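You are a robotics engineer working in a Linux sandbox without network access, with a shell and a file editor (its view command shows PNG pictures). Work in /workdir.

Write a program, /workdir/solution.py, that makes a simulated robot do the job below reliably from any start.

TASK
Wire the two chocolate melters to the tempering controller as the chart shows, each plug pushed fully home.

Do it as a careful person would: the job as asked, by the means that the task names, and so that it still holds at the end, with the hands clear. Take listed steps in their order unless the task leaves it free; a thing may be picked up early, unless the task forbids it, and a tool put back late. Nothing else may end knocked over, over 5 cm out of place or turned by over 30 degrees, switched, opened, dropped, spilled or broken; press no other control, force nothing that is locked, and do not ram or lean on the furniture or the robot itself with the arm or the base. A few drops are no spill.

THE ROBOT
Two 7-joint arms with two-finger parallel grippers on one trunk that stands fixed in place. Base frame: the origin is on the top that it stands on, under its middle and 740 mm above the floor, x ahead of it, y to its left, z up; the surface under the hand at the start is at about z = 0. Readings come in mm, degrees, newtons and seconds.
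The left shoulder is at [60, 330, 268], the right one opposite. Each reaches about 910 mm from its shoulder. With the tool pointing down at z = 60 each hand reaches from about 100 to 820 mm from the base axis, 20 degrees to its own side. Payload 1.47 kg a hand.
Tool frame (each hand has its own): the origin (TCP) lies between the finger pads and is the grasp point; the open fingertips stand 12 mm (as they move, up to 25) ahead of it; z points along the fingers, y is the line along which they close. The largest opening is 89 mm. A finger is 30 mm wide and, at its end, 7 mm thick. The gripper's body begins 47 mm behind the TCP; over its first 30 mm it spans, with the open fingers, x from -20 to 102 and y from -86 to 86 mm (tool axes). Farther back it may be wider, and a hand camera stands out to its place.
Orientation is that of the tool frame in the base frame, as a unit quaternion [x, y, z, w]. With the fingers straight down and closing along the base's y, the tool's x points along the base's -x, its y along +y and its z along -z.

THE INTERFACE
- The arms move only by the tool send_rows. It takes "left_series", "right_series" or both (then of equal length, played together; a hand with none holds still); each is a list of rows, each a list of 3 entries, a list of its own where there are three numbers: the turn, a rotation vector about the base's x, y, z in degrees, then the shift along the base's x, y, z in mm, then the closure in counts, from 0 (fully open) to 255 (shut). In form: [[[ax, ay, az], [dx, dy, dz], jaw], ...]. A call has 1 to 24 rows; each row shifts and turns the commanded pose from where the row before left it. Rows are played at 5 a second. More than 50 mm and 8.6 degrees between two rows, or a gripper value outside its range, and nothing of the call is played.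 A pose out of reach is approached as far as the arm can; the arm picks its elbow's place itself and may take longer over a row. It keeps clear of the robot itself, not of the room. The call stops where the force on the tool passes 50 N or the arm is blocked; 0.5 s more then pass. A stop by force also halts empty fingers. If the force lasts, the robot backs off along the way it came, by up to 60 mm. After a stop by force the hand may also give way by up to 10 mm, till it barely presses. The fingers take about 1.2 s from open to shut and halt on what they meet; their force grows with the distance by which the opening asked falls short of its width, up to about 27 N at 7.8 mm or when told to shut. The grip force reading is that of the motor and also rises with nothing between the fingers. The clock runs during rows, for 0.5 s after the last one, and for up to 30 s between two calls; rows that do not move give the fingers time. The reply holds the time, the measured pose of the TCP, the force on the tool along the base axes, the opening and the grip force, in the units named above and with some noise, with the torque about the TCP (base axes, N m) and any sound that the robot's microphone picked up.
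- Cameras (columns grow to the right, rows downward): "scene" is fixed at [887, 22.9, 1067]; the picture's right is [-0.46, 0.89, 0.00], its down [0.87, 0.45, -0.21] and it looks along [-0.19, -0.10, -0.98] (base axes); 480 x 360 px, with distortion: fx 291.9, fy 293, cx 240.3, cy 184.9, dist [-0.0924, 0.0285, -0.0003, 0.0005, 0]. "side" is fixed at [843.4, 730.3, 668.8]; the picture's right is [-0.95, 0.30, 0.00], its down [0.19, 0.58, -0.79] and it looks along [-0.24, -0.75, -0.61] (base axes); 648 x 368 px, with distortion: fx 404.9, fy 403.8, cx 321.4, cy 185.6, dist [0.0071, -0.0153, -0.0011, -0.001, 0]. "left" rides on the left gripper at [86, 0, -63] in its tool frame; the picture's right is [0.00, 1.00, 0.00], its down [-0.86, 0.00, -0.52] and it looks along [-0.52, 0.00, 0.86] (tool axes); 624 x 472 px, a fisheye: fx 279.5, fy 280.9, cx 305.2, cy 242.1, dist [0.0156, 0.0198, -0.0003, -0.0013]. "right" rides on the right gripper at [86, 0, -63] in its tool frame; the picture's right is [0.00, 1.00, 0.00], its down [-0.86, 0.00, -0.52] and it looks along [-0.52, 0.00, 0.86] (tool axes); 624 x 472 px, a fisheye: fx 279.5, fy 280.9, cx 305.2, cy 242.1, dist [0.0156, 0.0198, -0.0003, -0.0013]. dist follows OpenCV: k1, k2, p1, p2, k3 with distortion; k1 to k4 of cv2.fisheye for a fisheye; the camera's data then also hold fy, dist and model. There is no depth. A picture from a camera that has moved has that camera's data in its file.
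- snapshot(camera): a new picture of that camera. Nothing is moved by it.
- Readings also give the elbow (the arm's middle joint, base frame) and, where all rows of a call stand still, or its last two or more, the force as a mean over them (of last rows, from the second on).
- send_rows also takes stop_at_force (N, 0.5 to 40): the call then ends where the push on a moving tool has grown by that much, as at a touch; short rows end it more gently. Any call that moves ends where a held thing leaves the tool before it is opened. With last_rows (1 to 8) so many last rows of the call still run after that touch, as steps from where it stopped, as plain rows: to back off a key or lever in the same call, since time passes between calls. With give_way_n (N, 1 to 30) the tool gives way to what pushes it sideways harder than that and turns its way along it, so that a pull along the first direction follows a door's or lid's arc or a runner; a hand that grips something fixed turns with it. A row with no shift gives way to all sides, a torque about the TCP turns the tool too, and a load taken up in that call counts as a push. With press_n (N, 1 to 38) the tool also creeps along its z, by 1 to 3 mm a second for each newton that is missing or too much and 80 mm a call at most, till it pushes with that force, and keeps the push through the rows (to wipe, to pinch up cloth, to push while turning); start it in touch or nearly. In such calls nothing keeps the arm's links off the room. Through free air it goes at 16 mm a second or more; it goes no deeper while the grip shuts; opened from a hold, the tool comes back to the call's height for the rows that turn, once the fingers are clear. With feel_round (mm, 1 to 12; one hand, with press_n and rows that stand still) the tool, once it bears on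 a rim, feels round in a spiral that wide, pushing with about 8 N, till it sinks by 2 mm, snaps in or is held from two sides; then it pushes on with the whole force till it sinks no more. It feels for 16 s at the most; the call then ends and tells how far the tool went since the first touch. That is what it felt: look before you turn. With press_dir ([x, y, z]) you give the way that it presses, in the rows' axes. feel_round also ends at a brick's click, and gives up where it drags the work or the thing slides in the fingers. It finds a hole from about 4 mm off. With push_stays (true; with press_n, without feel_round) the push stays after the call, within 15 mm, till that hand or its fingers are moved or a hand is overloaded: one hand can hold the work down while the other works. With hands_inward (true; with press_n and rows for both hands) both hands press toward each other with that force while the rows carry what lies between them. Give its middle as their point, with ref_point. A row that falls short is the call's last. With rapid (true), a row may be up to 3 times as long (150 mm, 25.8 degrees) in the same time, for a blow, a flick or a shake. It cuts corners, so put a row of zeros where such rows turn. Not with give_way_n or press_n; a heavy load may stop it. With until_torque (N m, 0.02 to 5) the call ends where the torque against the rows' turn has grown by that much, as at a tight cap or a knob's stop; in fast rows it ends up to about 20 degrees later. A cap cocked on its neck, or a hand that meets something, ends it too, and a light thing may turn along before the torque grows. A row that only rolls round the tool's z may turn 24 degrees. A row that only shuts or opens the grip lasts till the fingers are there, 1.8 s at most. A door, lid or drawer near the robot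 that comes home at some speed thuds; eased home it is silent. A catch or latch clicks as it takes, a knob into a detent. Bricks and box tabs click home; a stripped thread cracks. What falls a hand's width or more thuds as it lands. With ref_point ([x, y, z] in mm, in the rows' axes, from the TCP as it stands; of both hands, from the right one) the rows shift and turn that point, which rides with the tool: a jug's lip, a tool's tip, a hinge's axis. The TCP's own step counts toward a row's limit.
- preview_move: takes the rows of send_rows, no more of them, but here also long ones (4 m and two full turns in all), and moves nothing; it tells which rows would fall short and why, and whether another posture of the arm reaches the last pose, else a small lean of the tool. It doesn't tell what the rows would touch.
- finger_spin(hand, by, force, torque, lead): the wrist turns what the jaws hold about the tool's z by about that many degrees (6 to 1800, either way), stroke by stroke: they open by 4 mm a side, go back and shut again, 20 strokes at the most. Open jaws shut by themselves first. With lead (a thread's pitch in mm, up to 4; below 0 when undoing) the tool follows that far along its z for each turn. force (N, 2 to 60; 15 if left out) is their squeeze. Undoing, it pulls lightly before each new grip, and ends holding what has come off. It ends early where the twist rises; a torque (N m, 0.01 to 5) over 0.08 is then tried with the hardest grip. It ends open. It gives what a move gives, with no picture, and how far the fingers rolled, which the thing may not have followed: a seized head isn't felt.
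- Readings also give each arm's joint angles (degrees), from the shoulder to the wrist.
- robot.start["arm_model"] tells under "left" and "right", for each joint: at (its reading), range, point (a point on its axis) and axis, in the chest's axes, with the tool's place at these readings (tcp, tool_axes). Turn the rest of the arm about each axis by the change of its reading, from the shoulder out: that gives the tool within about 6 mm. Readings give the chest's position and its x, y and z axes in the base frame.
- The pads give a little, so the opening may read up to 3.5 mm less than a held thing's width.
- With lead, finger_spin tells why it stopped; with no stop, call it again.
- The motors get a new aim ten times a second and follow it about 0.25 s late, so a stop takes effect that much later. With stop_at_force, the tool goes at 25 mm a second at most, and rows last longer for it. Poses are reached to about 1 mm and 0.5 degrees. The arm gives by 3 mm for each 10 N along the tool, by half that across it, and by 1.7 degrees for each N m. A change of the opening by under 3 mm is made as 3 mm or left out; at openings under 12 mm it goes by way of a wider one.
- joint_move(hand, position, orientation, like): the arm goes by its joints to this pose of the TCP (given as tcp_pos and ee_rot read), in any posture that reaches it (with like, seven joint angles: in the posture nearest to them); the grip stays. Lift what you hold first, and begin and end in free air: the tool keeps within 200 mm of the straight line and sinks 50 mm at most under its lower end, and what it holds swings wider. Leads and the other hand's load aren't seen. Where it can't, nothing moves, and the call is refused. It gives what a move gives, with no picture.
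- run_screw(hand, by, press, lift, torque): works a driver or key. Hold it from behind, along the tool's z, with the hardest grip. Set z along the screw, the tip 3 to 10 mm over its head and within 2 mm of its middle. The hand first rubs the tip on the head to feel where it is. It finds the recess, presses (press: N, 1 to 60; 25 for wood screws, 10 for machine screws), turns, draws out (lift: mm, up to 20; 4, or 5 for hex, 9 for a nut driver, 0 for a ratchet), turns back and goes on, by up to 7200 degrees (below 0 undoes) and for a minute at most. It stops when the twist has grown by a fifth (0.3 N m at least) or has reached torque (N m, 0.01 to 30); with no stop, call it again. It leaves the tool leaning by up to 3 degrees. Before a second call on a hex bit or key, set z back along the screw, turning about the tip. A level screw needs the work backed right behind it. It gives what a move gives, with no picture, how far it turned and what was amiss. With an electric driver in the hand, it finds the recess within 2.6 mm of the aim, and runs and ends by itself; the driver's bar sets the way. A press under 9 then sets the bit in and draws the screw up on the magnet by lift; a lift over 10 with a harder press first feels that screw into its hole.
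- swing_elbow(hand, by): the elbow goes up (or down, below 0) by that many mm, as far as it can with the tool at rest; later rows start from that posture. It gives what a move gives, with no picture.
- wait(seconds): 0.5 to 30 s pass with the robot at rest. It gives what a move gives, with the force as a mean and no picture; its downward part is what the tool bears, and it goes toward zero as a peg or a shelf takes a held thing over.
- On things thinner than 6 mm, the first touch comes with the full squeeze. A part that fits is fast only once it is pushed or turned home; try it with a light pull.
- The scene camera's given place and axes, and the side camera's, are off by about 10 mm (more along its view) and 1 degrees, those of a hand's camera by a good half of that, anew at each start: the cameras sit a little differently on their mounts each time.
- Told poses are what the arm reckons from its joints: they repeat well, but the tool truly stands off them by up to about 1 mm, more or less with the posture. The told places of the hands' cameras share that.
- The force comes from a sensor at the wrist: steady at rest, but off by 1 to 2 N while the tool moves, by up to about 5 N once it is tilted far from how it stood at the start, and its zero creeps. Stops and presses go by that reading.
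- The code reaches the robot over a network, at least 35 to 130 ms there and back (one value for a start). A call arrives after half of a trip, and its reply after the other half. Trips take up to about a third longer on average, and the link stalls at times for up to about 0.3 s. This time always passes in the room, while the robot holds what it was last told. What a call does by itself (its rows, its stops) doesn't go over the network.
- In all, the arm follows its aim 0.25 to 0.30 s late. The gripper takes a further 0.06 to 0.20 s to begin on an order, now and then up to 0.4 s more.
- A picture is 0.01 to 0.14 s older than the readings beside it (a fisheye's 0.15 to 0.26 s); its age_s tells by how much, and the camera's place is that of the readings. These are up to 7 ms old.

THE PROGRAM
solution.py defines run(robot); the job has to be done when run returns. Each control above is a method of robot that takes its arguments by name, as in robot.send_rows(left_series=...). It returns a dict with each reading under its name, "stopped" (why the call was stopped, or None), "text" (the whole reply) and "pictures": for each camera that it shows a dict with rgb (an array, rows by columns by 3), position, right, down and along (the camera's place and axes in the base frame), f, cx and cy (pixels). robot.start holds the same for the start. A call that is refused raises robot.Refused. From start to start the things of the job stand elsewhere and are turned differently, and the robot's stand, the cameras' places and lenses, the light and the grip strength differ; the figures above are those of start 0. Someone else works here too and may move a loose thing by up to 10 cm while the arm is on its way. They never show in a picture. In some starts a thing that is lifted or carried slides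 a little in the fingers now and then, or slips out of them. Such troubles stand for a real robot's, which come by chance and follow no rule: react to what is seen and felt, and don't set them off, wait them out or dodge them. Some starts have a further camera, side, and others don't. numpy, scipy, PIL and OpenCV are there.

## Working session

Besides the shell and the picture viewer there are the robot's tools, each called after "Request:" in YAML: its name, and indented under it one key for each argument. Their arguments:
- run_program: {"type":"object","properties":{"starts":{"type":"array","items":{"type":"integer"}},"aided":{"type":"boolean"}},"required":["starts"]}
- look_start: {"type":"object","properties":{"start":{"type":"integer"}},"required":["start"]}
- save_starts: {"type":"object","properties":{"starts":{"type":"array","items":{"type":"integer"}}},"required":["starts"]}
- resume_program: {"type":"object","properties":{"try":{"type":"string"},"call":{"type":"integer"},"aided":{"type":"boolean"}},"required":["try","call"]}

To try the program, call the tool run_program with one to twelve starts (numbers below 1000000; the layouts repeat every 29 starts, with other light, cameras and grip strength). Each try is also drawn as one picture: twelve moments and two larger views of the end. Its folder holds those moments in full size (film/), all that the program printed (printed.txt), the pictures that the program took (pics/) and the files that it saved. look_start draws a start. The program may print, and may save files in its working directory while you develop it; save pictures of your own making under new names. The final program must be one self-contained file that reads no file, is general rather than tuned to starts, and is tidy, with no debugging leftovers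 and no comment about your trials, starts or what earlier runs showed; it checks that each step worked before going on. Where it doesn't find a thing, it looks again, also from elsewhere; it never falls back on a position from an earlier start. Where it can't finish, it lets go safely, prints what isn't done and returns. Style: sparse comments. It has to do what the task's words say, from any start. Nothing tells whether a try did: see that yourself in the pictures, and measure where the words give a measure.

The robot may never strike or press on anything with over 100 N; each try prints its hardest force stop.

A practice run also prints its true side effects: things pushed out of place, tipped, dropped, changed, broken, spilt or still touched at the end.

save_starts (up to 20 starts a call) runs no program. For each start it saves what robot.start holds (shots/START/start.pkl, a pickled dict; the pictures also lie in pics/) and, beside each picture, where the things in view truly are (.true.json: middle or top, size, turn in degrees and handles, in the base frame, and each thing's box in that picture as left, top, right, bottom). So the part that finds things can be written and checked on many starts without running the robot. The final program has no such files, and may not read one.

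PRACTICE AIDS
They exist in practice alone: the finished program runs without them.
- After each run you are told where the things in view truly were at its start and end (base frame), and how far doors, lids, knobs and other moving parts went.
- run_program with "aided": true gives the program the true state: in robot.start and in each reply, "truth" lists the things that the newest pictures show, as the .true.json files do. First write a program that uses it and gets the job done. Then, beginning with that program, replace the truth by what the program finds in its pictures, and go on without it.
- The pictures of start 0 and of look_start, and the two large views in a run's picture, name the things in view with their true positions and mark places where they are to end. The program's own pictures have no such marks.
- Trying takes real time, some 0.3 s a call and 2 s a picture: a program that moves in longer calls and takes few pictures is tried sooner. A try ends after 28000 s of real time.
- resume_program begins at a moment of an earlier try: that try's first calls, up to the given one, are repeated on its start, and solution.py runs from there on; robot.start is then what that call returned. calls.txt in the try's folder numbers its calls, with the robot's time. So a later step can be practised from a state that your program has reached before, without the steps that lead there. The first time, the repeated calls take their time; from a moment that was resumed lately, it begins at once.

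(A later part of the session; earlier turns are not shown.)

Request:
run_program:
  starts: [7018,7019,7020,7021,7022,7023,7024,7025,7026,7027,7028,7029]
  aided: false

```text
start 7018: the program ran to its end; ended at 963 s after 508 calls; force stops 0; side effects: none; picture: runs/030_start7018/film.png
truly, at the start (base frame, mm): red heater lead middle [738.0, 3.0, 4.0]; red plug middle [621.0, -69.0, 8.0], turned 89.0 degrees; red plug middle [625.0, 81.0, 7.0], turned 88.0 degrees; yellow probe lead middle [738.0, 279.0, 2.0]; yellow plug middle [621.0, 204.0, 6.0], turned 90.0 degrees; yellow plug middle [621.0, 354.0, 6.0], turned 90.0 degrees; red heater lead middle [696.0, -301.0, 3.0]; red plug middle [582.0, -377.0, 8.0], turned 91.0 degrees; red plug middle [580.0, -227.0, 8.0], turned 91.0 degrees; yellow probe lead middle [693.0, 71.0, 2.0]; yellow plug middle [581.0, -11.0, 6.0], turned 94.0 degrees; yellow plug middle [571.0, 138.0, 6.0], turned 94.0 degrees; cream melter middle [420.0, 210.0, 65.0], turned 90.0 degrees; wiring chart middle [235.0, 20.0, 190.0], turned 90.0 degrees; tempering controller middle [436.0, -29.0, 52.0], turned 91.0 degrees; brown melter middle [434.0, -258.0, 65.0], turned 88.0 degrees
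truly, at the end (base frame, mm): red heater lead middle [621.0, 46.0, 20.0]; red plug middle [514.0, -57.0, 45.0], turned 91.0 degrees; red plug middle [513.0, 144.0, 45.0], turned 89.0 degrees; yellow probe lead middle [625.0, 121.0, 21.0]; yellow plug middle [511.0, 47.0, 45.0], turned 90.0 degrees; yellow plug middle [511.0, 197.0, 45.0], turned 90.0 degrees; red heater lead middle [633.0, -175.0, 21.0]; red plug middle [528.0, -249.0, 45.0], turned 88.0 degrees; red plug middle [514.0, -109.0, 45.0], turned 91.0 degrees; yellow probe lead middle [630.0, -99.0, 20.0]; yellow plug middle [527.0, -197.0, 45.0], turned 88.0 degrees; yellow plug middle [511.0, -5.0, 45.0], turned 90.0 degrees; cream melter middle [419.0, 209.0, 65.0], turned 89.0 degrees; brown melter middle [433.0, -258.0, 65.0], turned 88.0 degrees

start 7019: the program ran to its end; ended at 1008 s after 552 calls; force stops 2, the hardest at 50 N; side effects: none; picture: runs/030_start7019/film.png
truly, at the start (base frame, mm): red heater lead middle [720.0, -134.0, 4.0]; red plug middle [591.0, -185.0, 8.0], turned 79.0 degrees; red plug middle [623.0, -38.0, 7.0], turned 78.0 degrees; yellow probe lead middle [813.0, 311.0, 0.0]; yellow plug middle [731.0, 199.0, 6.0], turned 112.0 degrees; yellow plug middle [676.0, 336.0, 6.0], turned 112.0 degrees; red heater lead middle [672.0, -391.0, 3.0]; red plug middle [541.0, -435.0, 8.0], turned 75.0 degrees; red plug middle [579.0, -290.0, 8.0], turned 75.0 degrees; yellow probe lead middle [677.0, -80.0, 2.0]; yellow plug middle [539.0, -89.0, 6.0], turned 62.0 degrees; yellow plug middle [610.0, 43.0, 6.0], turned 62.0 degrees; wiring chart middle [245.0, 34.0, 190.0], turned 88.0 degrees; cream melter middle [434.0, 203.0, 65.0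], turned 91.0 degrees; brown melter middle [420.0, -260.0, 65.0], turned 90.0 degrees; tempering controller middle [411.0, -23.0, 52.0], turned 89.0 degrees
truly, at the end (base frame, mm): red heater lead middle [617.0, 36.0, 20.0]; red plug middle [491.0, -55.0, 44.0], turned 88.0 degrees; red plug middle [528.0, 139.0, 44.0], turned 89.0 degrees; yellow probe lead middle [623.0, 108.0, 21.0]; yellow plug middle [493.0, 49.0, 45.0], turned 87.0 degrees; yellow plug middle [525.0, 191.0, 45.0], turned 90.0 degrees; red heater lead middle [613.0, -172.0, 21.0]; red plug middle [513.0, -249.0, 45.0], turned 89.0 degrees; red plug middle [489.0, -107.0, 45.0], turned 88.0 degrees; yellow probe lead middle [611.0, -98.0, 19.0]; yellow plug middle [511.0, -196.0, 45.0], turned 90.0 degrees; yellow plug middle [491.0, -3.0, 45.0], turned 87.0 degrees; cream melter middle [433.0, 203.0, 65.0], turned 90.0 degrees; brown melter middle [419.0, -260.0, 65.0], turned 90.0 degrees; tempering controller middle [408.0, -25.0, 52.0], turned 87.0 degrees; wiring chart middle [245.0, 34.0, 190.0], turned 88.0 degrees
controller, socket 1: the plug did not go home

start 7020: the program ran to its end; ended at 1028 s after 551 calls; force stops 0; side effects: none; picture: runs/030_start7020/film.png
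truly, at the start (base frame, mm): red heater lead middle [795.0, -51.0, 3.0]; red plug middle [732.0, -172.0, 8.0], turned 121.0 degrees; red plug middle [656.0, -42.0, 8.0], turned 117.0 degrees; yellow probe lead middle [794.0, 221.0, 3.0]; yellow plug middle [655.0, 207.0, 6.0], turned 70.0 degrees; yellow plug middle [722.0, 339.0, 6.0], turned 62.0 degrees; red heater lead middle [749.0, -230.0, 3.0]; red plug middle [631.0, -301.0, 8.0], turned 88.0 degrees; red plug middle [638.0, -151.0, 8.0], turned 89.0 degrees; yellow probe lead middle [744.0, 91.0, 2.0]; yellow plug middle [630.0, 10.0, 6.0], turned 94.0 degrees; yellow plug middle [623.0, 160.0, 6.0], turned 91.0 degrees; cream melter middle [475.0, 225.0, 65.0], turned 85.0 degrees; wiring chart middle [274.0, -125.0, 190.0], turned 88.0 degrees; tempering controller middle [480.0, -25.0, 52.0], turned 90.0 degrees
truly, at the end (base frame, mm): red heater lead middle [670.0, 45.0, 20.0]; red plug middle [562.0, -52.0, 45.0], turned 90.0 degrees; red plug middle [562.0, 151.0, 45.0], turned 84.0 degrees; yellow probe lead middle [677.0, 119.0, 21.0]; yellow plug middle [561.0, 52.0, 45.0], turned 89.0 degrees; yellow plug middle [565.0, 203.0, 45.0], turned 84.0 degrees; red heater lead middle [682.0, -161.0, 20.0]; red plug middle [576.0, -240.0, 44.0], turned 99.0 degrees; red plug middle [562.0, -104.0, 44.0], turned 90.0 degrees; yellow probe lead middle [675.0, -90.0, 23.0]; yellow plug middle [565.0, -189.0, 45.0], turned 100.0 degrees; yellow plug middle [561.0, 0.0, 45.0], turned 89.0 degrees; brown melter middle [485.0, -268.0, 65.0], turned 100.0 degrees; cream melter middle [475.0, 224.0, 65.0], turned 84.0 degrees; tempering controller middle [478.0, -25.0, 52.0], turned 89.0 degrees; wiring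 chart middle [276.0, -127.0, 190.0], turned 90.0 degrees

start 7021: the program ran to its end; ended at 1511 s after 761 calls; force stops 1, the hardest at 50 N; side effects: none; picture: runs/030_start7021/film.png
truly, at the start (base frame, mm): red heater lead middle [748.0, -90.0, 4.0]; red plug middle [643.0, -176.0, 8.0], turned 97.0 degrees; red plug middle [624.0, -27.0, 8.0], turned 96.0 degrees; yellow probe lead middle [706.0, 269.0, 2.0]; yellow plug middle [654.0, 140.0, 6.0], turned 125.0 degrees; yellow plug middle [567.0, 262.0, 6.0], turned 125.0 degrees; red heater lead middle [743.0, -440.0, 3.0]; red plug middle [652.0, -542.0, 8.0], turned 105.0 degrees; red plug middle [613.0, -397.0, 8.0], turned 105.0 degrees; yellow probe lead middle [781.0, 2.0, 2.0]; yellow plug middle [658.0, -62.0, 6.0], turned 85.0 degrees; yellow plug middle [671.0, 87.0, 6.0], turned 85.0 degrees; wiring chart middle [279.0, -163.0, 190.0], turned 86.0 degrees; cream melter middle [470.0, 110.0, 65.0], turned 90.0 degrees; brown melter middle [474.0, -355.0, 65.0], turned 85.0 degrees; tempering controller middle [476.0, -124.0, 52.0], turned 95.0 degrees
truly, at the end (base frame, mm): red heater lead middle [666.0, -55.0, 17.0]; red plug middle [558.0, -145.0, 45.0], turned 95.0 degrees; red plug middle [563.0, 45.0, 45.0], turned 89.0 degrees; yellow probe lead middle [670.0, 24.0, 21.0]; yellow plug middle [550.0, -42.0, 45.0], turned 93.0 degrees; yellow plug middle [561.0, 97.0, 45.0], turned 90.0 degrees; red heater lead middle [675.0, -273.0, 21.0]; red plug middle [568.0, -351.0, 45.0], turned 85.0 degrees; red plug middle [560.0, -198.0, 44.0], turned 93.0 degrees; yellow probe lead middle [652.0, -159.0, 18.0]; yellow plug middle [570.0, -299.0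, 45.0], turned 85.0 degrees; yellow plug middle [553.0, -94.0, 45.0], turned 93.0 degrees; brown melter middle [473.0, -355.0, 65.0], turned 85.0 degrees; cream melter middle [469.0, 109.0, 65.0], turned 90.0 degrees; tempering controller middle [472.0, -125.0, 52.0], turned 93.0 degrees; wiring chart middle [279.0, -163.0, 190.0], turned 86.0 degrees
controller, socket 3: the plug gave way in the fingers

start 7022: the program ran to its end; ended at 1368 s after 695 calls; force stops 0; side effects: none; picture: runs/030_start7022/film.png
truly, at the start (base frame, mm): red heater lead middle [699.0, -61.0, 4.0]; red plug middle [561.0, -85.0, 8.0], turned 69.0 degrees; red plug middle [625.0, 52.0, 7.0], turned 66.0 degrees; yellow probe lead middle [692.0, 215.0, 3.0]; yellow plug middle [553.0, 194.0, 6.0], turned 66.0 degrees; yellow plug middle [615.0, 331.0, 6.0], turned 65.0 degrees; red heater lead middle [744.0, -170.0, 4.0]; red plug middle [675.0, -291.0, 8.0], turned 118.0 degrees; red plug middle [609.0, -156.0, 8.0], turned 120.0 degrees; yellow probe lead middle [737.0, 228.0, 2.0]; yellow plug middle [645.0, 121.0, 6.0], turned 105.0 degrees; yellow plug middle [605.0, 266.0, 6.0], turned 105.0 degrees; wiring chart middle [238.0, 117.0, 190.0], turned 90.0 degrees; tempering controller middle [430.0, 75.0, 52.0], turned 90.0 degrees; cream melter middle [420.0, 310.0, 65.0], turned 90.0 degrees; brown melter middle [431.0, -174.0, 65.0], turned 96.0 degrees
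truly, at the end (base frame, mm): red heater lead middle [615.0, 124.0, 24.0]; red plug middle [511.0, 45.0, 45.0], turned 87.0 degrees; red plug middle [513.0, 246.0, 45.0], turned 89.0 degrees; yellow probe lead middle [621.0, 206.0, 19.0]; yellow plug middle [512.0, 149.0, 45.0], turned 88.0 degrees; yellow plug middle [511.0, 299.0, 45.0], turned 90.0 degrees; red heater lead middle [619.0, -45.0, 21.0]; red plug middle [521.0, -152.0, 45.0], turned 96.0 degrees; red plug middle [510.0, -6.0, 45.0], turned 91.0 degrees; yellow probe lead middle [608.0, 37.0, 24.0]; yellow plug middle [513.0, -101.0, 45.0], turned 97.0 degrees; yellow plug middle [510.0, 97.0, 45.0], turned 88.0 degrees; brown melter middle [429.0, -175.0, 65.0], turned 97.0 degrees; cream melter middle [419.0, 310.0, 65.0], turned 90.0 degrees; tempering controller middle [428.0, 73.0, 52.0], turned 88.0 degrees; wiring chart middle [238.0, 117.0, 190.0], turned 90.0 degrees
white melter, socket 2: the plug gave way in the fingers

start 7023: the program ran to its end; ended at 2440 s after 1151 calls; force stops 0; side effects: none; picture: runs/030_start7023/film.png
truly, at the start (base frame, mm): red heater lead middle [725.0, -99.0, 3.0]; red plug middle [665.0, -223.0, 8.0], turned 121.0 degrees; red plug middle [587.0, -95.0, 8.0], turned 121.0 degrees; yellow probe lead middle [721.0, 233.0, 3.0]; yellow plug middle [578.0, 231.0, 6.0], turned 70.0 degrees; yellow plug middle [660.0, 354.0, 6.0], turned 57.0 degrees; red heater lead middle [651.0, -413.0, 3.0]; red plug middle [514.0, -422.0, 8.0], turned 61.0 degrees; red plug middle [587.0, -291.0, 8.0], turned 61.0 degrees; yellow probe lead middle [710.0, 90.0, 3.0]; yellow plug middle [607.0, -14.0, 6.0], turned 102.0 degrees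; yellow plug middle [588.0, 136.0, 6.0], turned 109.0 degrees; cream melter middle [438.0, 206.0, 65.0], turned 94.0 degrees; wiring chart middle [231.0, 13.0, 190.0], turned 93.0 degrees; tempering controller middle [449.0, -37.0, 52.0], turned 95.0 degrees; brown melter middle [431.0, -280.0, 65.0], turned 99.0 degrees
truly, at the end (base frame, mm): red heater lead middle [636.0, 31.0, 19.0]; red plug middle [531.0, -58.0, 45.0], turned 93.0 degrees; red plug middle [535.0, 148.0, 45.0], turned 95.0 degrees; yellow probe lead middle [628.0, 103.0, 21.0]; yellow plug middle [520.0, 46.0, 45.0], turned 95.0 degrees; yellow plug middle [529.0, 199.0, 45.0], turned 94.0 degrees; red heater lead middle [641.0, -175.0, 21.0]; red plug middle [521.0, -252.0, 45.0], turned 99.0 degrees; red plug middle [535.0, -109.0, 45.0], turned 95.0 degrees; yellow probe lead middle [608.0, -63.0, 25.0]; yellow plug middle [510.0, -201.0, 45.0], turned 100.0 degrees; yellow plug middle [525.0, -5.0, 45.0], turned 95.0 degrees; cream melter middle [436.0, 206.0, 65.0], turned 94.0 degrees; brown melter middle [430.0, -279.0, 65.0], turned 100.0 degrees; tempering controller middle [445.0, -38.0, 52.0], turned 95.0 degrees
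controller, socket 3: the fingers closed to 2.3 mm, not on the plug alone
controller, socket 4: the left hand did not get to [543.  32.  59.]: stopped in row 5 (left hand): the force on the tool changed by as much as was asked; the commanded pose now lies on the row's line, as far along as the tool got
controller, socket 4: the left hand did not get to [543.  32.  59.]: stopped in row 5 (left hand): the force on the tool changed by as much as was asked; the commanded pose now lies on the row's line, as far along as the tool got
white melter, socket 1: the plug's boot was not found
controller, socket 4: the fingers closed on nothing
controller, socket 4: the fingers closed on nothing
controller, socket 4: the plug's boot was not found

start 7024: the program ran to its end; ended at 987 s after 523 calls; force stops 0; side effects: none; picture: runs/030_start7024/film.png
truly, at the start (base frame, mm): red heater lead middle [764.0, -129.0, 3.0]; red plug middle [649.0, -203.0, 8.0], turned 90.0 degrees; red plug middle [650.0, -53.0, 8.0], turned 90.0 degrees; yellow probe lead middle [679.0, 337.0, 2.0]; yellow plug middle [577.0, 243.0, 6.0], turned 100.0 degrees; yellow plug middle [551.0, 390.0, 6.0], turned 100.0 degrees; red heater lead middle [648.0, -423.0, 3.0]; red plug middle [513.0, -444.0, 8.0], turned 66.0 degrees; red plug middle [574.0, -308.0, 8.0], turned 66.0 degrees; yellow probe lead middle [680.0, 24.0, 2.0]; yellow plug middle [552.0, -45.0, 6.0], turned 82.0 degrees; yellow plug middle [573.0, 103.0, 6.0], turned 82.0 degrees; brown melter middle [444.0, -250.0, 65.0], turned 88.0 degrees; wiring chart middle [252.0, -18.0, 190.0], turned 91.0 degrees; cream melter middle [433.0, 217.0, 65.0], turned 83.0 degrees; tempering controller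 middle [436.0, -19.0, 52.0], turned 90.0 degrees
truly, at the end (base frame, mm): red heater lead middle [625.0, 34.0, 21.0]; red plug middle [518.0, -49.0, 45.0], turned 87.0 degrees; red plug middle [516.0, 139.0, 44.0], turned 82.0 degrees; yellow probe lead middle [634.0, 113.0, 21.0]; yellow plug middle [518.0, 55.0, 45.0], turned 89.0 degrees; yellow plug middle [521.0, 191.0, 45.0], turned 82.0 degrees; red heater lead middle [639.0, -171.0, 21.0]; red plug middle [537.0, -247.0, 45.0], turned 86.0 degrees; red plug middle [517.0, -101.0, 45.0], turned 89.0 degrees; yellow probe lead middle [614.0, -57.0, 24.0]; yellow plug middle [539.0, -195.0, 45.0], turned 87.0 degrees; yellow plug middle [517.0, 3.0, 45.0], turned 89.0 degrees; brown melter middle [442.0, -252.0, 65.0], turned 86.0 degrees; cream melter middle [431.0, 216.0, 65.0], turned 82.0 degrees; tempering controller middle [434.0, -21.0, 52.0], turned 89.0 degrees

start 7025: the program ran to its end; ended at 1462 s after 727 calls; force stops 1, the hardest at 50 N; side effects: none; picture: runs/030_start7025/film.png
truly, at the start (base frame, mm): red heater lead middle [745.0, -177.0, 3.0]; red plug middle [610.0, -203.0, 8.0], turned 68.0 degrees; red plug middle [666.0, -64.0, 8.0], turned 68.0 degrees; yellow probe lead middle [745.0, 245.0, 3.0]; yellow plug middle [606.0, 248.0, 6.0], turned 59.0 degrees; yellow plug middle [687.0, 372.0, 6.0], turned 54.0 degrees; red heater lead middle [695.0, -315.0, 3.0]; red plug middle [624.0, -432.0, 8.0], turned 116.0 degrees; red plug middle [559.0, -297.0, 8.0], turned 116.0 degrees; yellow probe lead middle [727.0, 113.0, 3.0]; yellow plug middle [634.0, 5.0, 6.0], turned 109.0 degrees; yellow plug middle [597.0, 148.0, 6.0], turned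 108.0 degrees; cream melter middle [442.0, 226.0, 65.0], turned 78.0 degrees; wiring chart middle [229.0, -26.0, 190.0], turned 88.0 degrees; tempering controller middle [441.0, -15.0, 52.0], turned 92.0 degrees; brown melter middle [425.0, -261.0, 65.0], turned 94.0 degrees
truly, at the end (base frame, mm): red heater lead middle [614.0, 15.0, 16.0]; red plug middle [523.0, -39.0, 45.0], turned 90.0 degrees; red plug middle [518.0, 141.0, 45.0], turned 75.0 degrees; yellow probe lead middle [624.0, 111.0, 23.0]; yellow plug middle [517.0, 66.0, 45.0], turned 92.0 degrees; yellow plug middle [527.0, 193.0, 45.0], turned 78.0 degrees; red heater lead middle [633.0, -164.0, 21.0]; red plug middle [517.0, -241.0, 45.0], turned 95.0 degrees; red plug middle [525.0, -90.0, 44.0], turned 92.0 degrees; yellow probe lead middle [606.0, -50.0, 22.0]; yellow plug middle [511.0, -190.0, 45.0], turned 95.0 degrees; yellow plug middle [519.0, 14.0, 45.0], turned 92.0 degrees; cream melter middle [440.0, 225.0, 65.0], turned 77.0 degrees; brown melter middle [424.0, -260.0, 65.0], turned 94.0 degrees; tempering controller middle [438.0, -16.0, 52.0], turned 92.0 degrees
controller, socket 3: the fingers met something over the plug

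start 7026: the program ran to its end; ended at 1129 s after 637 calls; force stops 0; side effects: none; picture: runs/030_start7026/film.png
truly, at the start (base frame, mm): red heater lead middle [804.0, -103.0, 3.0]; red plug middle [679.0, -158.0, 8.0], turned 81.0 degrees; red plug middle [702.0, -10.0, 8.0], turned 80.0 degrees; yellow probe lead middle [761.0, 286.0, 2.0]; yellow plug middle [651.0, 200.0, 6.0], turned 96.0 degrees; yellow plug middle [636.0, 349.0, 6.0], turned 96.0 degrees; red heater lead middle [763.0, -307.0, 3.0]; red plug middle [647.0, -380.0, 8.0], turned 89.0 degrees; red plug middle [649.0, -230.0, 8.0], turned 89.0 degrees; yellow probe lead middle [795.0, 42.0, 3.0]; yellow plug middle [723.0, -96.0, 6.0], turned 124.0 degrees; yellow plug middle [666.0, 64.0, 6.0], turned 122.0 degrees; wiring chart middle [291.0, -15.0, 190.0], turned 94.0 degrees; brown melter middle [484.0, -303.0, 65.0], turned 95.0 degrees; tempering controller middle [480.0, -75.0, 52.0], turned 90.0 degrees; cream melter middle [493.0, 156.0, 65.0], turned 87.0 degrees
truly, at the end (base frame, mm): red heater lead middle [667.0, -48.0, 25.0]; red plug middle [562.0, -105.0, 45.0], turned 87.0 degrees; red plug middle [583.0, 86.0, 45.0], turned 86.0 degrees; yellow probe lead middle [687.0, 60.0, 21.0]; yellow plug middle [562.0, 0.0, 45.0], turned 89.0 degrees; yellow plug middle [584.0, 138.0, 45.0], turned 87.0 degrees; red heater lead middle [682.0, -211.0, 21.0]; red plug middle [577.0, -282.0, 45.0], turned 95.0 degrees; red plug middle [560.0, -156.0, 45.0], turned 89.0 degrees; yellow probe lead middle [671.0, -118.0, 25.0]; yellow plug middle [570.0, -231.0, 45.0], turned 96.0 degrees; yellow plug middle [560.0, -52.0, 45.0], turned 89.0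 degrees; cream melter middle [493.0, 156.0, 65.0], turned 87.0 degrees; brown melter middle [484.0, -303.0, 65.0], turned 95.0 degrees; tempering controller middle [478.0, -76.0, 52.0], turned 89.0 degrees; wiring chart middle [287.0, -15.0, 190.0], turned 91.0 degrees

start 7027: the program ran to its end; ended at 1106 s after 589 calls; force stops 0; side effects: none; picture: runs/030_start7027/film.png
truly, at the start (base frame, mm): red heater lead middle [700.0, 25.0, 3.0]; red plug middle [618.0, -77.0, 8.0], turned 112.0 degrees; red plug middle [561.0, 62.0, 8.0], turned 112.0 degrees; yellow probe lead middle [757.0, 240.0, 3.0]; yellow plug middle [626.0, 190.0, 6.0], turned 78.0 degrees; yellow plug middle [657.0, 337.0, 6.0], turned 78.0 degrees; red heater lead middle [713.0, -190.0, 3.0]; red plug middle [609.0, -280.0, 8.0], turned 98.0 degrees; red plug middle [588.0, -132.0, 8.0], turned 98.0 degrees; yellow probe lead middle [752.0, 163.0, 2.0]; yellow plug middle [629.0, 98.0, 6.0], turned 85.0 degrees; yellow plug middle [642.0, 247.0, 6.0], turned 85.0 degrees; wiring chart middle [243.0, 88.0, 190.0], turned 90.0 degrees; cream melter middle [417.0, 316.0, 65.0], turned 89.0 degrees; tempering controller middle [434.0, 80.0, 52.0], turned 93.0 degrees; brown melter middle [441.0, -163.0, 65.0], turned 95.0 degrees
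truly, at the end (base frame, mm): red heater lead middle [617.0, 141.0, 22.0]; red plug middle [514.0, 51.0, 45.0], turned 92.0 degrees; red plug middle [508.0, 248.0, 45.0], turned 87.0 degrees; yellow probe lead middle [619.0, 209.0, 19.0]; yellow plug middle [511.0, 154.0, 45.0], turned 90.0 degrees; yellow plug middle [507.0, 300.0, 45.0], turned 88.0 degrees; red heater lead middle [637.0, -62.0, 21.0]; red plug middle [535.0, -143.0, 45.0], turned 96.0 degrees; red plug middle [514.0, -1.0, 45.0], turned 91.0 degrees; yellow probe lead middle [604.0, 46.0, 25.0]; yellow plug middle [528.0, -92.0, 45.0], turned 95.0 degrees; yellow plug middle [512.0, 103.0, 45.0], turned 91.0 degrees; brown melter middle [441.0, -163.0, 65.0], turned 95.0 degrees; cream melter middle [416.0, 315.0, 65.0], turned 88.0 degrees; tempering controller middle [430.0, 76.0, 52.0], turned 90.0 degrees

start 7028: the program ran to its end; ended at 919 s after 482 calls; force stops 0; side effects: none; picture: runs/030_start7028/film.png
truly, at the start (base frame, mm): red heater lead middle [728.0, -104.0, 3.0]; red plug middle [611.0, -176.0, 8.0], turned 88.0 degrees; red plug middle [615.0, -26.0, 8.0], turned 88.0 degrees; yellow probe lead middle [760.0, 358.0, 2.0]; yellow plug middle [654.0, 267.0, 6.0], turned 98.0 degrees; yellow plug middle [633.0, 415.0, 6.0], turned 98.0 degrees; red heater lead middle [772.0, -287.0, 3.0]; red plug middle [673.0, -382.0, 8.0], turned 101.0 degrees; red plug middle [645.0, -235.0, 8.0], turned 101.0 degrees; yellow probe lead middle [744.0, 193.0, 2.0]; yellow plug middle [664.0, 79.0, 6.0], turned 112.0 degrees; yellow plug middle [607.0, 218.0, 6.0], turned 112.0 degrees; wiring chart middle [245.0, 23.0, 190.0], turned 93.0 degrees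; brown melter middle [424.0, -210.0, 65.0], turned 91.0 degrees; tempering controller middle [439.0, 20.0, 52.0], turned 96.0 degrees; cream melter middle [454.0, 279.0, 65.0], turned 79.0 degrees
truly, at the end (base frame, mm): red heater lead middle [624.0, 62.0, 21.0]; red plug middle [520.0, -2.0, 45.0], turned 93.0 degrees; red plug middle [532.0, 196.0, 45.0], turned 77.0 degrees; yellow probe lead middle [639.0, 160.0, 21.0]; yellow plug middle [509.0, 102.0, 45.0], turned 95.0 degrees; yellow plug middle [541.0, 248.0, 45.0], turned 78.0 degrees; red heater lead middle [633.0, -122.0, 20.0]; red plug middle [517.0, -196.0, 44.0], turned 90.0 degrees; red plug middle [524.0, -53.0, 44.0], turned 94.0 degrees; yellow probe lead middle [616.0, -14.0, 21.0]; yellow plug middle [513.0, -143.0, 45.0], turned 92.0 degrees; yellow plug middle [513.0, 51.0, 45.0], turned 95.0 degrees; cream melter middle [453.0, 278.0, 65.0], turned 78.0 degrees; brown melter middle [423.0, -210.0, 65.0], turned 92.0 degrees; tempering controller middle [434.0, 18.0, 52.0], turned 95.0 degrees

start 7029: the program ran to its end; ended at 1075 s after 562 calls; force stops 0; side effects: none; picture: runs/030_start7029/film.png
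truly, at the start (base frame, mm): red heater lead middle [703.0, -164.0, 3.0]; red plug middle [567.0, -180.0, 8.0], turned 63.0 degrees; red plug middle [634.0, -46.0, 8.0], turned 63.0 degrees; yellow probe lead middle [726.0, 327.0, 3.0]; yellow plug middle [679.0, 196.0, 6.0], turned 128.0 degrees; yellow plug middle [587.0, 315.0, 6.0], turned 128.0 degrees; red heater lead middle [797.0, -376.0, 2.0]; red plug middle [660.0, -370.0, 8.0], turned 55.0 degrees; red plug middle [747.0, -248.0, 8.0], turned 55.0 degrees; yellow probe lead middle [708.0, 167.0, 2.0]; yellow plug middle [609.0, 69.0, 6.0], turned 102.0 degrees; yellow plug middle [578.0, 216.0, 6.0], turned 102.0 degrees; wiring chart middle [234.0, 46.0, 190.0], turned 92.0 degrees; brown melter middle [420.0, -260.0, 65.0], turned 90.0 degrees; cream melter middle [445.0, 201.0, 65.0], turned 92.0 degrees; tempering controller middle [445.0, -32.0, 52.0], turned 95.0 degrees
truly, at the end (base frame, mm): red heater lead middle [628.0, 6.0, 21.0]; red plug middle [525.0, -59.0, 44.0], turned 90.0 degrees; red plug middle [538.0, 135.0, 45.0], turned 88.0 degrees; yellow probe lead middle [642.0, 123.0, 20.0]; yellow plug middle [519.0, 46.0, 45.0], turned 92.0 degrees; yellow plug middle [536.0, 188.0, 45.0], turned 91.0 degrees; red heater lead middle [632.0, -182.0, 21.0]; red plug middle [513.0, -250.0, 45.0], turned 89.0 degrees; red plug middle [527.0, -110.0, 45.0], turned 92.0 degrees; yellow probe lead middle [598.0, -50.0, 29.0]; yellow plug middle [511.0, -197.0, 45.0], turned 90.0 degrees; yellow plug middle [521.0, -6.0, 45.0], turned 93.0 degrees; cream melter middle [444.0, 199.0, 65.0], turned 90.0 degrees; brown melter middle [418.0, -261.0, 65.0], turned 90.0 degrees; tempering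 controller middle [440.0, -35.0, 52.0], turned 92.0 degrees; wiring chart middle [234.0, 46.0, 190.0], turned 92.0 degrees
```

```bash
cd /workdir; cat dev/verify.py; ls runs/030_start7018 | head -20; cmp solution.py keep_final_030.py && echo same
```

```text
# verify.py RUN...  (aided: last truth)   or   verify.py - < pasted "truly, at the end" lines
import sys,re,pickle,numpy as np
SO={'tempering controller':(70,(-78,-26,26,78),'c'),'brown melter':(80,(12,64),'d'),'cream melter':(80,(-64,-12),'w')}
def check(tag,things):
    out=[]
    for n,c,y in things:
        if n.endswith('plug'):
            best=None
            for m,b,by in things:
                if m in SO:
                    a=np.radians(by-90); d=np.array(c[:2])-b[:2]; u=d@[np.cos(a),np.sin(a)]-SO[m][0]; v=d@[-np.sin(a),np.cos(a)]
                    for k,s in enumerate(SO[m][1]):
                        e=np.hypot(u-13,v-s)
                        if best is None or e<best[0]: best=e,SO[m][2]+str(k),u-(14.5 if 'red' in n else 12.5),v-s,c[2]-45
            out.append('%s%s(%.1f,%.0f,%.0f)'%('!!' if abs(best[2])>1.6 or best[0]>5 or abs(best[4])>2 else '',*best[1:]))
    pairs={frozenset(x.strip('!')[:2] for x in p) for p in zip(out[::2],out[1::2])}
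    if pairs!={frozenset(p.split('-')) for p in 'c1-w0 c3-w1 d0-c0 d1-c2'.split()}: tag+=' WRONG WIRING'
    print(tag,' '.join(a+'-'+b for a,b in zip(out[::2],out[1::2])),len(out))
if sys.argv[1]=='-':
    for l in sys.stdin:
        if 'middle' in l: check(l.split()[0],[(m[1].strip(),eval(m[2]),float(m[3] or 0)) for m in re.finditer(r'([a-z ]+) middle (\[.*?\])(?:, turned (\S+))?',l)])
else:
    for r in sys.argv[1:]:
        log=pickle.load(open(r+'/log.pkl','rb'))['log']; Ts=[e['truth'] for e in log[-2:]]
        Ts=[t['things'] if isinstance(t,dict) else t for t in Ts]; T=max(Ts,key=len)
        check(r[-4:],[(t['name'],t['centre'],t.get('yaw',0)) for t in T if 'centre' in t])
calls.txt
film
film.png
pics
printed.txt
solution.py
same
```

```bash
cd /workdir; cat > tmp/e030.txt <<'E'
7018 : red plug middle [514.0, -57.0, 45.0], turned 91.0 degrees; red plug middle [513.0, 144.0, 45.0], turned 89.0 degrees; yellow plug middle [511.0, 47.0, 45.0], turned 90.0 degrees; yellow plug middle [511.0, 197.0, 45.0], turned 90.0 degrees; red plug middle [528.0, -249.0, 45.0], turned 88.0 degrees; red plug middle [514.0, -109.0, 45.0], turned 91.0 degrees; yellow plug middle [527.0, -197.0, 45.0], turned 88.0 degrees; yellow plug middle [511.0, -5.0, 45.0], turned 90.0 degrees; cream melter middle [419.0, 209.0, 65.0], turned 89.0 degrees; brown melter middle [433.0, -258.0, 65.0], turned 88.0 degrees; tempering controller middle [436.0, -29.0, 52.0], turned 91.0 degrees
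7019 : red plug middle [491.0, -55.0, 44.0], turned 88.0 degrees; red plug middle [528.0, 139.0, 44.0], turned 89.0 degrees; yellow plug middle [493.0, 49.0, 45.0], turned 87.0 degrees; yellow plug middle [525.0, 191.0, 45.0], turned 90.0 degrees; red plug middle [513.0, -249.0, 45.0], turned 89.0 degrees; red plug middle [489.0, -107.0, 45.0], turned 88.0 degrees; yellow plug middle [511.0, -196.0, 45.0], turned 90.0 degrees; yellow plug middle [491.0, -3.0, 45.0], turned 87.0 degrees; cream melter middle [433.0, 203.0, 65.0], turned 90.0 degrees; brown melter middle [419.0, -260.0, 65.0], turned 90.0 degrees; tempering controller middle [408.0, -25.0, 52.0], turned 87.0 degrees
7020 : red plug middle [562.0, -52.0, 45.0], turned 90.0 degrees; red plug middle [562.0, 151.0, 45.0], turned 84.0 degrees; yellow plug middle [561.0, 52.0, 45.0], turned 89.0 degrees; yellow plug middle [565.0, 203.0, 45.0], turned 84.0 degrees; red plug middle [576.0, -240.0, 44.0], turned 99.0 degrees; red plug middle [562.0, -104.0, 44.0], turned 90.0 degrees; yellow plug middle [565.0, -189.0, 45.0], turned 100.0 degrees; yellow plug middle [561.0, 0.0, 45.0], turned 89.0 degrees; brown melter middle [485.0, -268.0, 65.0], turned 100.0 degrees; cream melter middle [475.0, 224.0, 65.0], turned 84.0 degrees; tempering controller middle [478.0, -25.0, 52.0], turned 89.0 degrees
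7021 : red plug middle [558.0, -145.0, 45.0], turned 95.0 degrees; red plug middle [563.0, 45.0, 45.0], turned 89.0 degrees; yellow plug middle [550.0, -42.0, 45.0], turned 93.0 degrees; yellow plug middle [561.0, 97.0, 45.0], turned 90.0 degrees; red plug middle [568.0, -351.0, 45.0], turned 85.0 degrees; red plug middle [560.0, -198.0, 44.0], turned 93.0 degrees; yellow plug middle [570.0, -299.0, 45.0], turned 85.0 degrees; yellow plug middle [553.0, -94.0, 45.0], turned 93.0 degrees; brown melter middle [473.0, -355.0, 65.0], turned 85.0 degrees; cream melter middle [469.0, 109.0, 65.0], turned 90.0 degrees; tempering controller middle [472.0, -125.0, 52.0], turned 93.0 degrees
7022 : red plug middle [511.0, 45.0, 45.0], turned 87.0 degrees; red plug middle [513.0, 246.0, 45.0], turned 89.0 degrees; yellow plug middle [512.0, 149.0, 45.0], turned 88.0 degrees; yellow plug middle [511.0, 299.0, 45.0], turned 90.0 degrees; red plug middle [521.0, -152.0, 45.0], turned 96.0 degrees; red plug middle [510.0, -6.0, 45.0], turned 91.0 degrees; yellow plug middle [513.0, -101.0, 45.0], turned 97.0 degrees; yellow plug middle [510.0, 97.0, 45.0], turned 88.0 degrees; brown melter middle [429.0, -175.0, 65.0], turned 97.0 degrees; cream melter middle [419.0, 310.0, 65.0], turned 90.0 degrees; tempering controller middle [428.0, 73.0, 52.0], turned 88.0 degrees
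7023 : red plug middle [531.0, -58.0, 45.0], turned 93.0 degrees; red plug middle [535.0, 148.0, 45.0], turned 95.0 degrees; yellow plug middle [520.0, 46.0, 45.0], turned 95.0 degrees; yellow plug middle [529.0, 199.0, 45.0], turned 94.0 degrees; red plug middle [521.0, -252.0, 45.0], turned 99.0 degrees; red plug middle [535.0, -109.0, 45.0], turned 95.0 degrees; yellow plug middle [510.0, -201.0, 45.0], turned 100.0 degrees; yellow plug middle [525.0, -5.0, 45.0], turned 95.0 degrees; cream melter middle [436.0, 206.0, 65.0], turned 94.0 degrees; brown melter middle [430.0, -279.0, 65.0], turned 100.0 degrees; tempering controller middle [445.0, -38.0, 52.0], turned 95.0 degrees
7024 : red plug middle [518.0, -49.0, 45.0], turned 87.0 degrees; red plug middle [516.0, 139.0, 44.0], turned 82.0 degrees; yellow plug middle [518.0, 55.0, 45.0], turned 89.0 degrees; yellow plug middle [521.0, 191.0, 45.0], turned 82.0 degrees; red plug middle [537.0, -247.0, 45.0], turned 86.0 degrees; red plug middle [517.0, -101.0, 45.0], turned 89.0 degrees; yellow plug middle [539.0, -195.0, 45.0], turned 87.0 degrees; yellow plug middle [517.0, 3.0, 45.0], turned 89.0 degrees; brown melter middle [442.0, -252.0, 65.0], turned 86.0 degrees; cream melter middle [431.0, 216.0, 65.0], turned 82.0 degrees; tempering controller middle [434.0, -21.0, 52.0], turned 89.0 degrees
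7025 : red plug middle [523.0, -39.0, 45.0], turned 90.0 degrees; red plug middle [518.0, 141.0, 45.0], turned 75.0 degrees; yellow plug middle [517.0, 66.0, 45.0], turned 92.0 degrees; yellow plug middle [527.0, 193.0, 45.0], turned 78.0 degrees; red plug middle [517.0, -241.0, 45.0], turned 95.0 degrees; red plug middle [525.0, -90.0, 44.0], turned 92.0 degrees; yellow plug middle [511.0, -190.0, 45.0], turned 95.0 degrees; yellow plug middle [519.0, 14.0, 45.0], turned 92.0 degrees; cream melter middle [440.0, 225.0, 65.0], turned 77.0 degrees; brown melter middle [424.0, -260.0, 65.0], turned 94.0 degrees; tempering controller middle [438.0, -16.0, 52.0], turned 92.0 degrees
7026 : red plug middle [562.0, -105.0, 45.0], turned 87.0 degrees; red plug middle [583.0, 86.0, 45.0], turned 86.0 degrees; yellow plug middle [562.0, 0.0, 45.0], turned 89.0 degrees; yellow plug middle [584.0, 138.0, 45.0], turned 87.0 degrees; red plug middle [577.0, -282.0, 45.0], turned 95.0 degrees; red plug middle [560.0, -156.0, 45.0], turned 89.0 degrees; yellow plug middle [570.0, -231.0, 45.0], turned 96.0 degrees; yellow plug middle [560.0, -52.0, 45.0], turned 89.0 degrees; cream melter middle [493.0, 156.0, 65.0], turned 87.0 degrees; brown melter middle [484.0, -303.0, 65.0], turned 95.0 degrees; tempering controller middle [478.0, -76.0, 52.0], turned 89.0 degrees
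7027 : red plug middle [514.0, 51.0, 45.0], turned 92.0 degrees; red plug middle [508.0, 248.0, 45.0], turned 87.0 degrees; yellow plug middle [511.0, 154.0, 45.0], turned 90.0 degrees; yellow plug middle [507.0, 300.0, 45.0], turned 88.0 degrees; red plug middle [535.0, -143.0, 45.0], turned 96.0 degrees; red plug middle [514.0, -1.0, 45.0], turned 91.0 degrees; yellow plug middle [528.0, -92.0, 45.0], turned 95.0 degrees; yellow plug middle [512.0, 103.0, 45.0], turned 91.0 degrees; brown melter middle [441.0, -163.0, 65.0], turned 95.0 degrees; cream melter middle [416.0, 315.0, 65.0], turned 88.0 degrees; tempering controller middle [430.0, 76.0, 52.0], turned 90.0 degrees
7028 : red plug middle [520.0, -2.0, 45.0], turned 93.0 degrees; red plug middle [532.0, 196.0, 45.0], turned 77.0 degrees; yellow plug middle [509.0, 102.0, 45.0], turned 95.0 degrees; yellow plug middle [541.0, 248.0, 45.0], turned 78.0 degrees; red plug middle [517.0, -196.0, 44.0], turned 90.0 degrees; red plug middle [524.0, -53.0, 44.0], turned 94.0 degrees; yellow plug middle [513.0, -143.0, 45.0], turned 92.0 degrees; yellow plug middle [513.0, 51.0, 45.0], turned 95.0 degrees; cream melter middle [453.0, 278.0, 65.0], turned 78.0 degrees; brown melter middle [423.0, -210.0, 65.0], turned 92.0 degrees; tempering controller middle [434.0, 18.0, 52.0], turned 95.0 degrees
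7029 : red plug middle [525.0, -59.0, 44.0], turned 90.0 degrees; red plug middle [538.0, 135.0, 45.0], turned 88.0 degrees; yellow plug middle [519.0, 46.0, 45.0], turned 92.0 degrees; yellow plug middle [536.0, 188.0, 45.0], turned 91.0 degrees; red plug middle [513.0, -250.0, 45.0], turned 89.0 degrees; red plug middle [527.0, -110.0, 45.0], turned 92.0 degrees; yellow plug middle [511.0, -197.0, 45.0], turned 90.0 degrees; yellow plug middle [521.0, -6.0, 45.0], turned 93.0 degrees; cream melter middle [444.0, 199.0, 65.0], turned 90.0 degrees; brown melter middle [418.0, -261.0, 65.0], turned 90.0 degrees; tempering controller middle [440.0, -35.0, 52.0], turned 92.0 degrees
E
python3 dev/verify.py - < tmp/e030.txt; for r in runs/030_*; do echo $r; cat $r/printed.txt | cut -c1-150; grep -ciE "thud|leant" $r/calls.txt; done; head -5 runs/030_start7018/calls.txt
```

```text
7018 !!c1(-7.0,-3,0)-w0(0.6,1,0) !!c3(-6.2,-3,0)-w1(-0.3,2,0) d0(0.1,0,0)-!!c0(-7.9,-3,0) d1(-0.7,0,0)-!!c2(-7.1,-3,0) 8
7019 c1(-0.0,0,-1)-w0(0.5,0,-1) c3(-1.5,0,0)-w1(-0.5,0,0) d0(-0.5,-1,0)-c0(0.7,0,0) d1(-0.5,0,0)-c2(-0.8,0,0) 8
7020 c1(-0.0,0,0)-w0(-0.3,0,0) c3(-0.9,0,0)-w1(-0.8,1,0) d0(-0.0,-0,-1)-c0(0.9,0,-1) d1(0.0,-0,0)-c2(0.1,0,0) 8
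7021 c1(0.3,2,0)-w0(-0.5,0,0) c3(-0.3,1,0)-w1(-0.5,0,0) d0(-0.2,0,0)-c0(-0.4,0,-1) d1(-0.7,0,0)-c2(0.0,1,0) 8
7022 c1(-0.6,1,0)-w0(-0.5,0,0) c3(-1.2,1,0)-w1(-0.5,1,0) d0(-0.4,-0,0)-c0(0.2,2,0) d1(-0.1,-1,0)-c2(-1.4,1,0) 8
7023 c1(-0.6,-1,0)-w0(0.2,-1,0) c3(-0.5,-1,0)-w1(-0.2,-1,0) d0(-0.2,-1,0)-c0(-1.0,-1,0) d1(-0.2,-1,0)-c2(0.1,-0,0) 8
7024 c1(-0.0,-1,0)-w0(0.4,-0,-1) c3(0.2,-1,0)-w1(0.1,-0,0) d0(-0.1,-0,0)-c0(-0.1,-1,0) d1(0.3,-0,0)-c2(0.1,-1,0) 8
7025 c1(-0.4,0,0)-w0(0.4,-0,0) c3(-0.7,1,0)-w1(-0.5,0,0) d0(-0.4,0,0)-c0(-0.1,1,-1) d1(-0.8,-0,0)-c2(-0.5,1,0) 8
7026 c1(-0.0,-2,0)-w0(-1.0,-1,0) c3(0.2,-1,0)-w1(-0.7,-1,0) d0(-0.0,1,0)-c0(-1.1,-1,0) d1(-0.6,0,0)-c2(-0.9,-1,0) 8
7027 c1(-0.5,1,0)-w0(-0.2,0,0) c3(-1.5,0,0)-w1(-1.0,0,0) d0(0.9,-0,0)-c0(-0.5,1,0) d1(0.4,-1,0)-c2(-0.5,1,0) 8
7028 c1(-0.6,-1,0)-w0(-0.2,0,0) c3(-0.5,-1,0)-w1(-0.2,1,0) d0(-0.1,-1,-1)-c0(-1.0,-1,-1) d1(-0.2,-0,0)-c2(-0.9,-0,0) 8
7029 c1(-0.4,-1,-1)-w0(-0.5,0,0) c3(-0.7,0,0)-w1(-0.5,1,0) d0(0.5,-1,0)-c0(-0.2,0,0) d1(0.5,0,0)-c2(-0.5,0,0) 8
runs/030_start7018
0
runs/030_start7019
controller, socket 1: the plug did not go home
0
runs/030_start7020
0
runs/030_start7021
controller, socket 3: the plug gave way in the fingers
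0
runs/030_start7022
white melter, socket 2: the plug gave way in the fingers
0
runs/030_start7023
controller, socket 3: the fingers closed to 2.3 mm, not on the plug alone
controller, socket 4: the left hand did not get to [543.  32.  59.]: stopped in row 5 (left hand): the force on the tool changed by as much as was ask
controller, socket 4: the left hand did not get to [543.  32.  59.]: stopped in row 5 (left hand): the force on the tool changed by as much as was ask
white melter, socket 1: the plug's boot was not found
controller, socket 4: the fingers closed on nothing
controller, socket 4: the fingers closed on nothing
controller, socket 4: the plug's boot was not found
0
runs/030_start7024
0
runs/030_start7025
controller, socket 3: the fingers met something over the plug
0
runs/030_start7026
0
runs/030_start7027
0
runs/030_start7028
0
runs/030_start7029
0
1 1.6 s send_rows
2 2.9 s send_rows
3 4.7 s joint_move
4 6.4 s joint_move
5 8.1 s joint_move
```

View /workdir/runs/030_start7023/film.png

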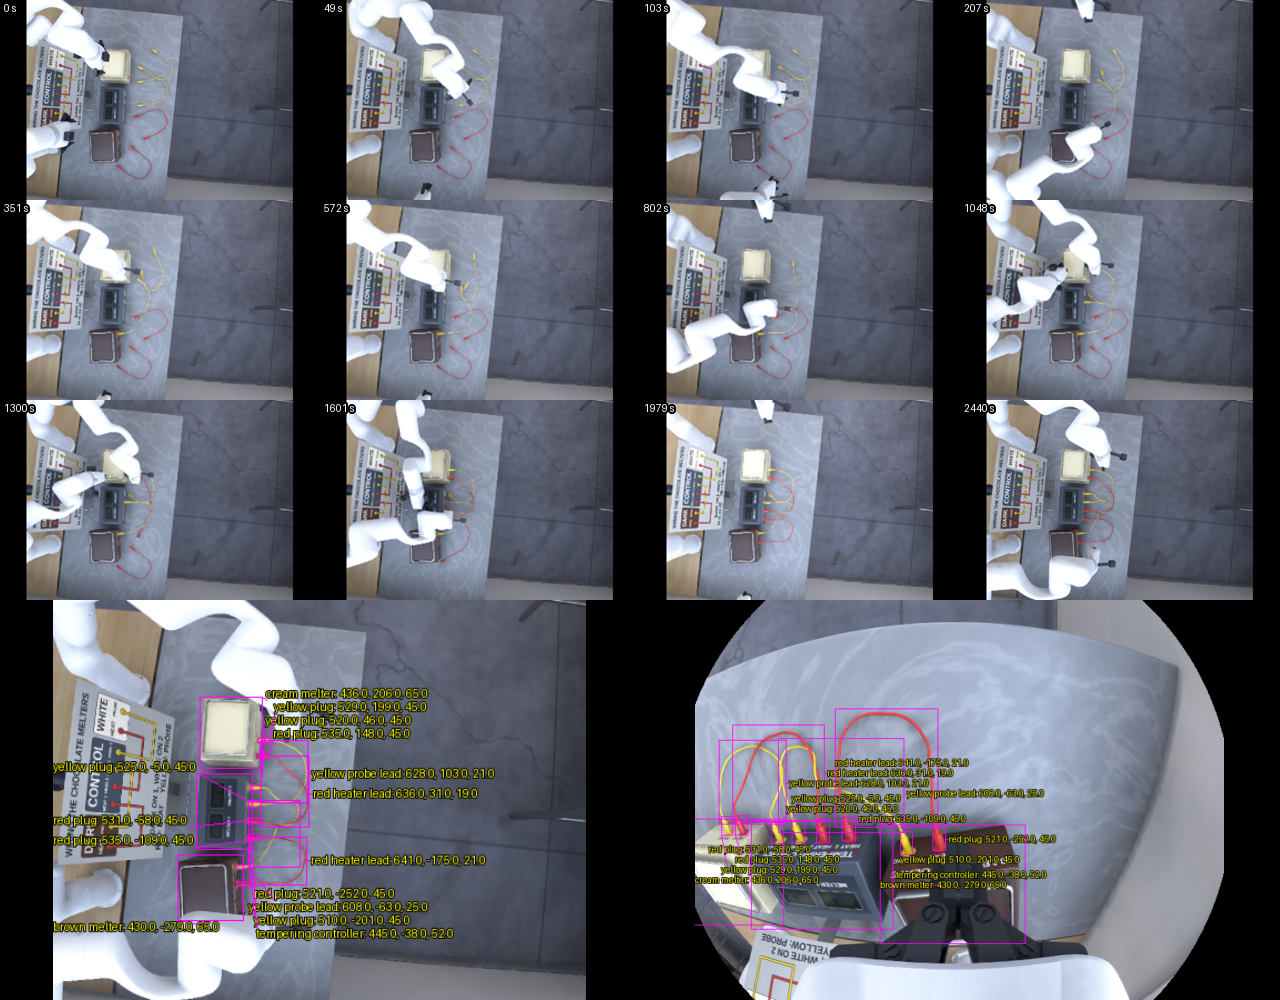

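View /workdir/runs/030_start7026/film.png

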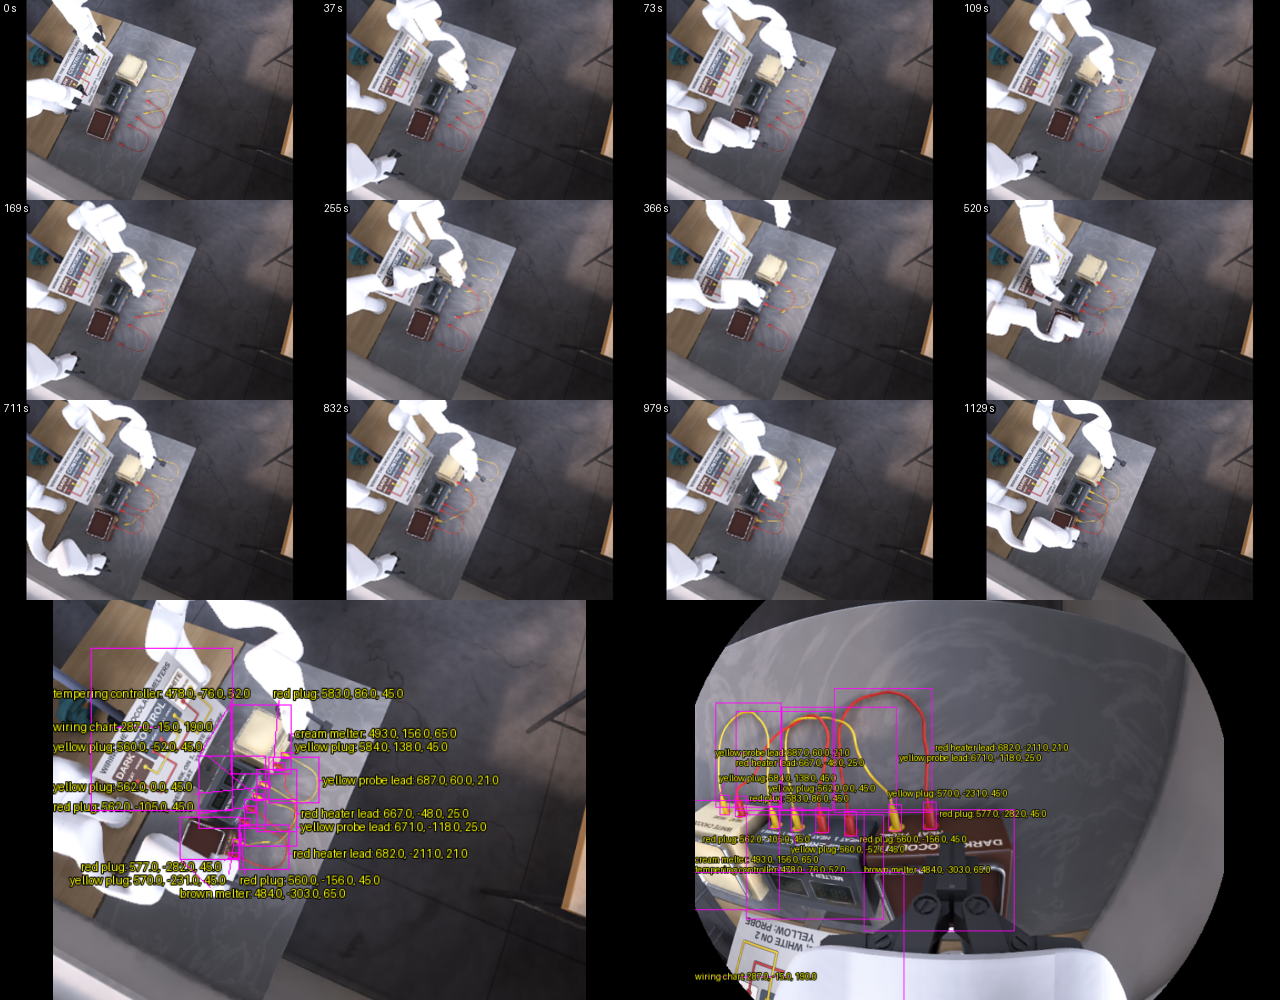

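```bash
cd /workdir; cat dev/redo.py; ls runs/030_start7018/pics | tail -12
```

```text
# offline: rebuild the program's knowledge from the pictures of an unaided run
import sys,glob,json,re; sys.path.insert(0,'/workdir/dev')
_n=__name__; __name__='x'
exec(open('/workdir/dev/top.py').read()); exec(open('/workdir/dev/plantest.py').read())
debug=print; debug_survey=lambda *a:None; debug_hover=lambda *a:None
def pics(run):
    fs=sorted(glob.glob(f'/workdir/runs/{run}/pics/*.json'),key=lambda f:int(re.search(r'/(\d+)_[a-z]+.json',f)[1]))
    fs=[f for f in fs if '/000_' not in f]
    snaps=[(int(l.split()[0]),float(l.split()[1])) for l in open(f'/workdir/runs/{run}/calls.txt') if 'snapshot' in l]
    out=[]
    for f,s in zip(fs,snaps):
        p=json.load(open(f)); p['rgb']=cv2.imread(f[:-4]+'png')[...,::-1]
        out.append(dict(call=s[0],t=s[1],side=f[:-5].split('_')[-1],pic=p,name=f.split('/')[-1][:-5]))
    return out
def rebuild(run,ncal=12,first=2):
    n=int(run.split('start')[1])%29; j,T=setup(n); sc=j.scene; P=pics(run)
    V=[View(p['pic'],np.zeros(6)) for p in P[first:ncal]]
    cams=[[v for v,p in zip(V,P[first:ncal]) if p['side']==h.side] for h in j.hands]
    for reach in (20,6):
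        sg=sight_rings(V,sc.boxes,reach); sc.boxes,mounts,err=adjust(sg,sc.boxes,cams)
    print('calib',np.median(err),len(err),sc.boxes)
    M={h.side:m for h,m in zip(j.hands,mounts)}; j.room.set_boxes(sc.boxes)
    return j,sc,P,lambda p:View(p['pic'],M[p['side']])
503_left.json
503_left.png
506_right.json
506_right.png
512_right.json
512_right.png
551_left.json
551_left.png
554_right.json
554_right.png
558_left.json
558_left.png
```

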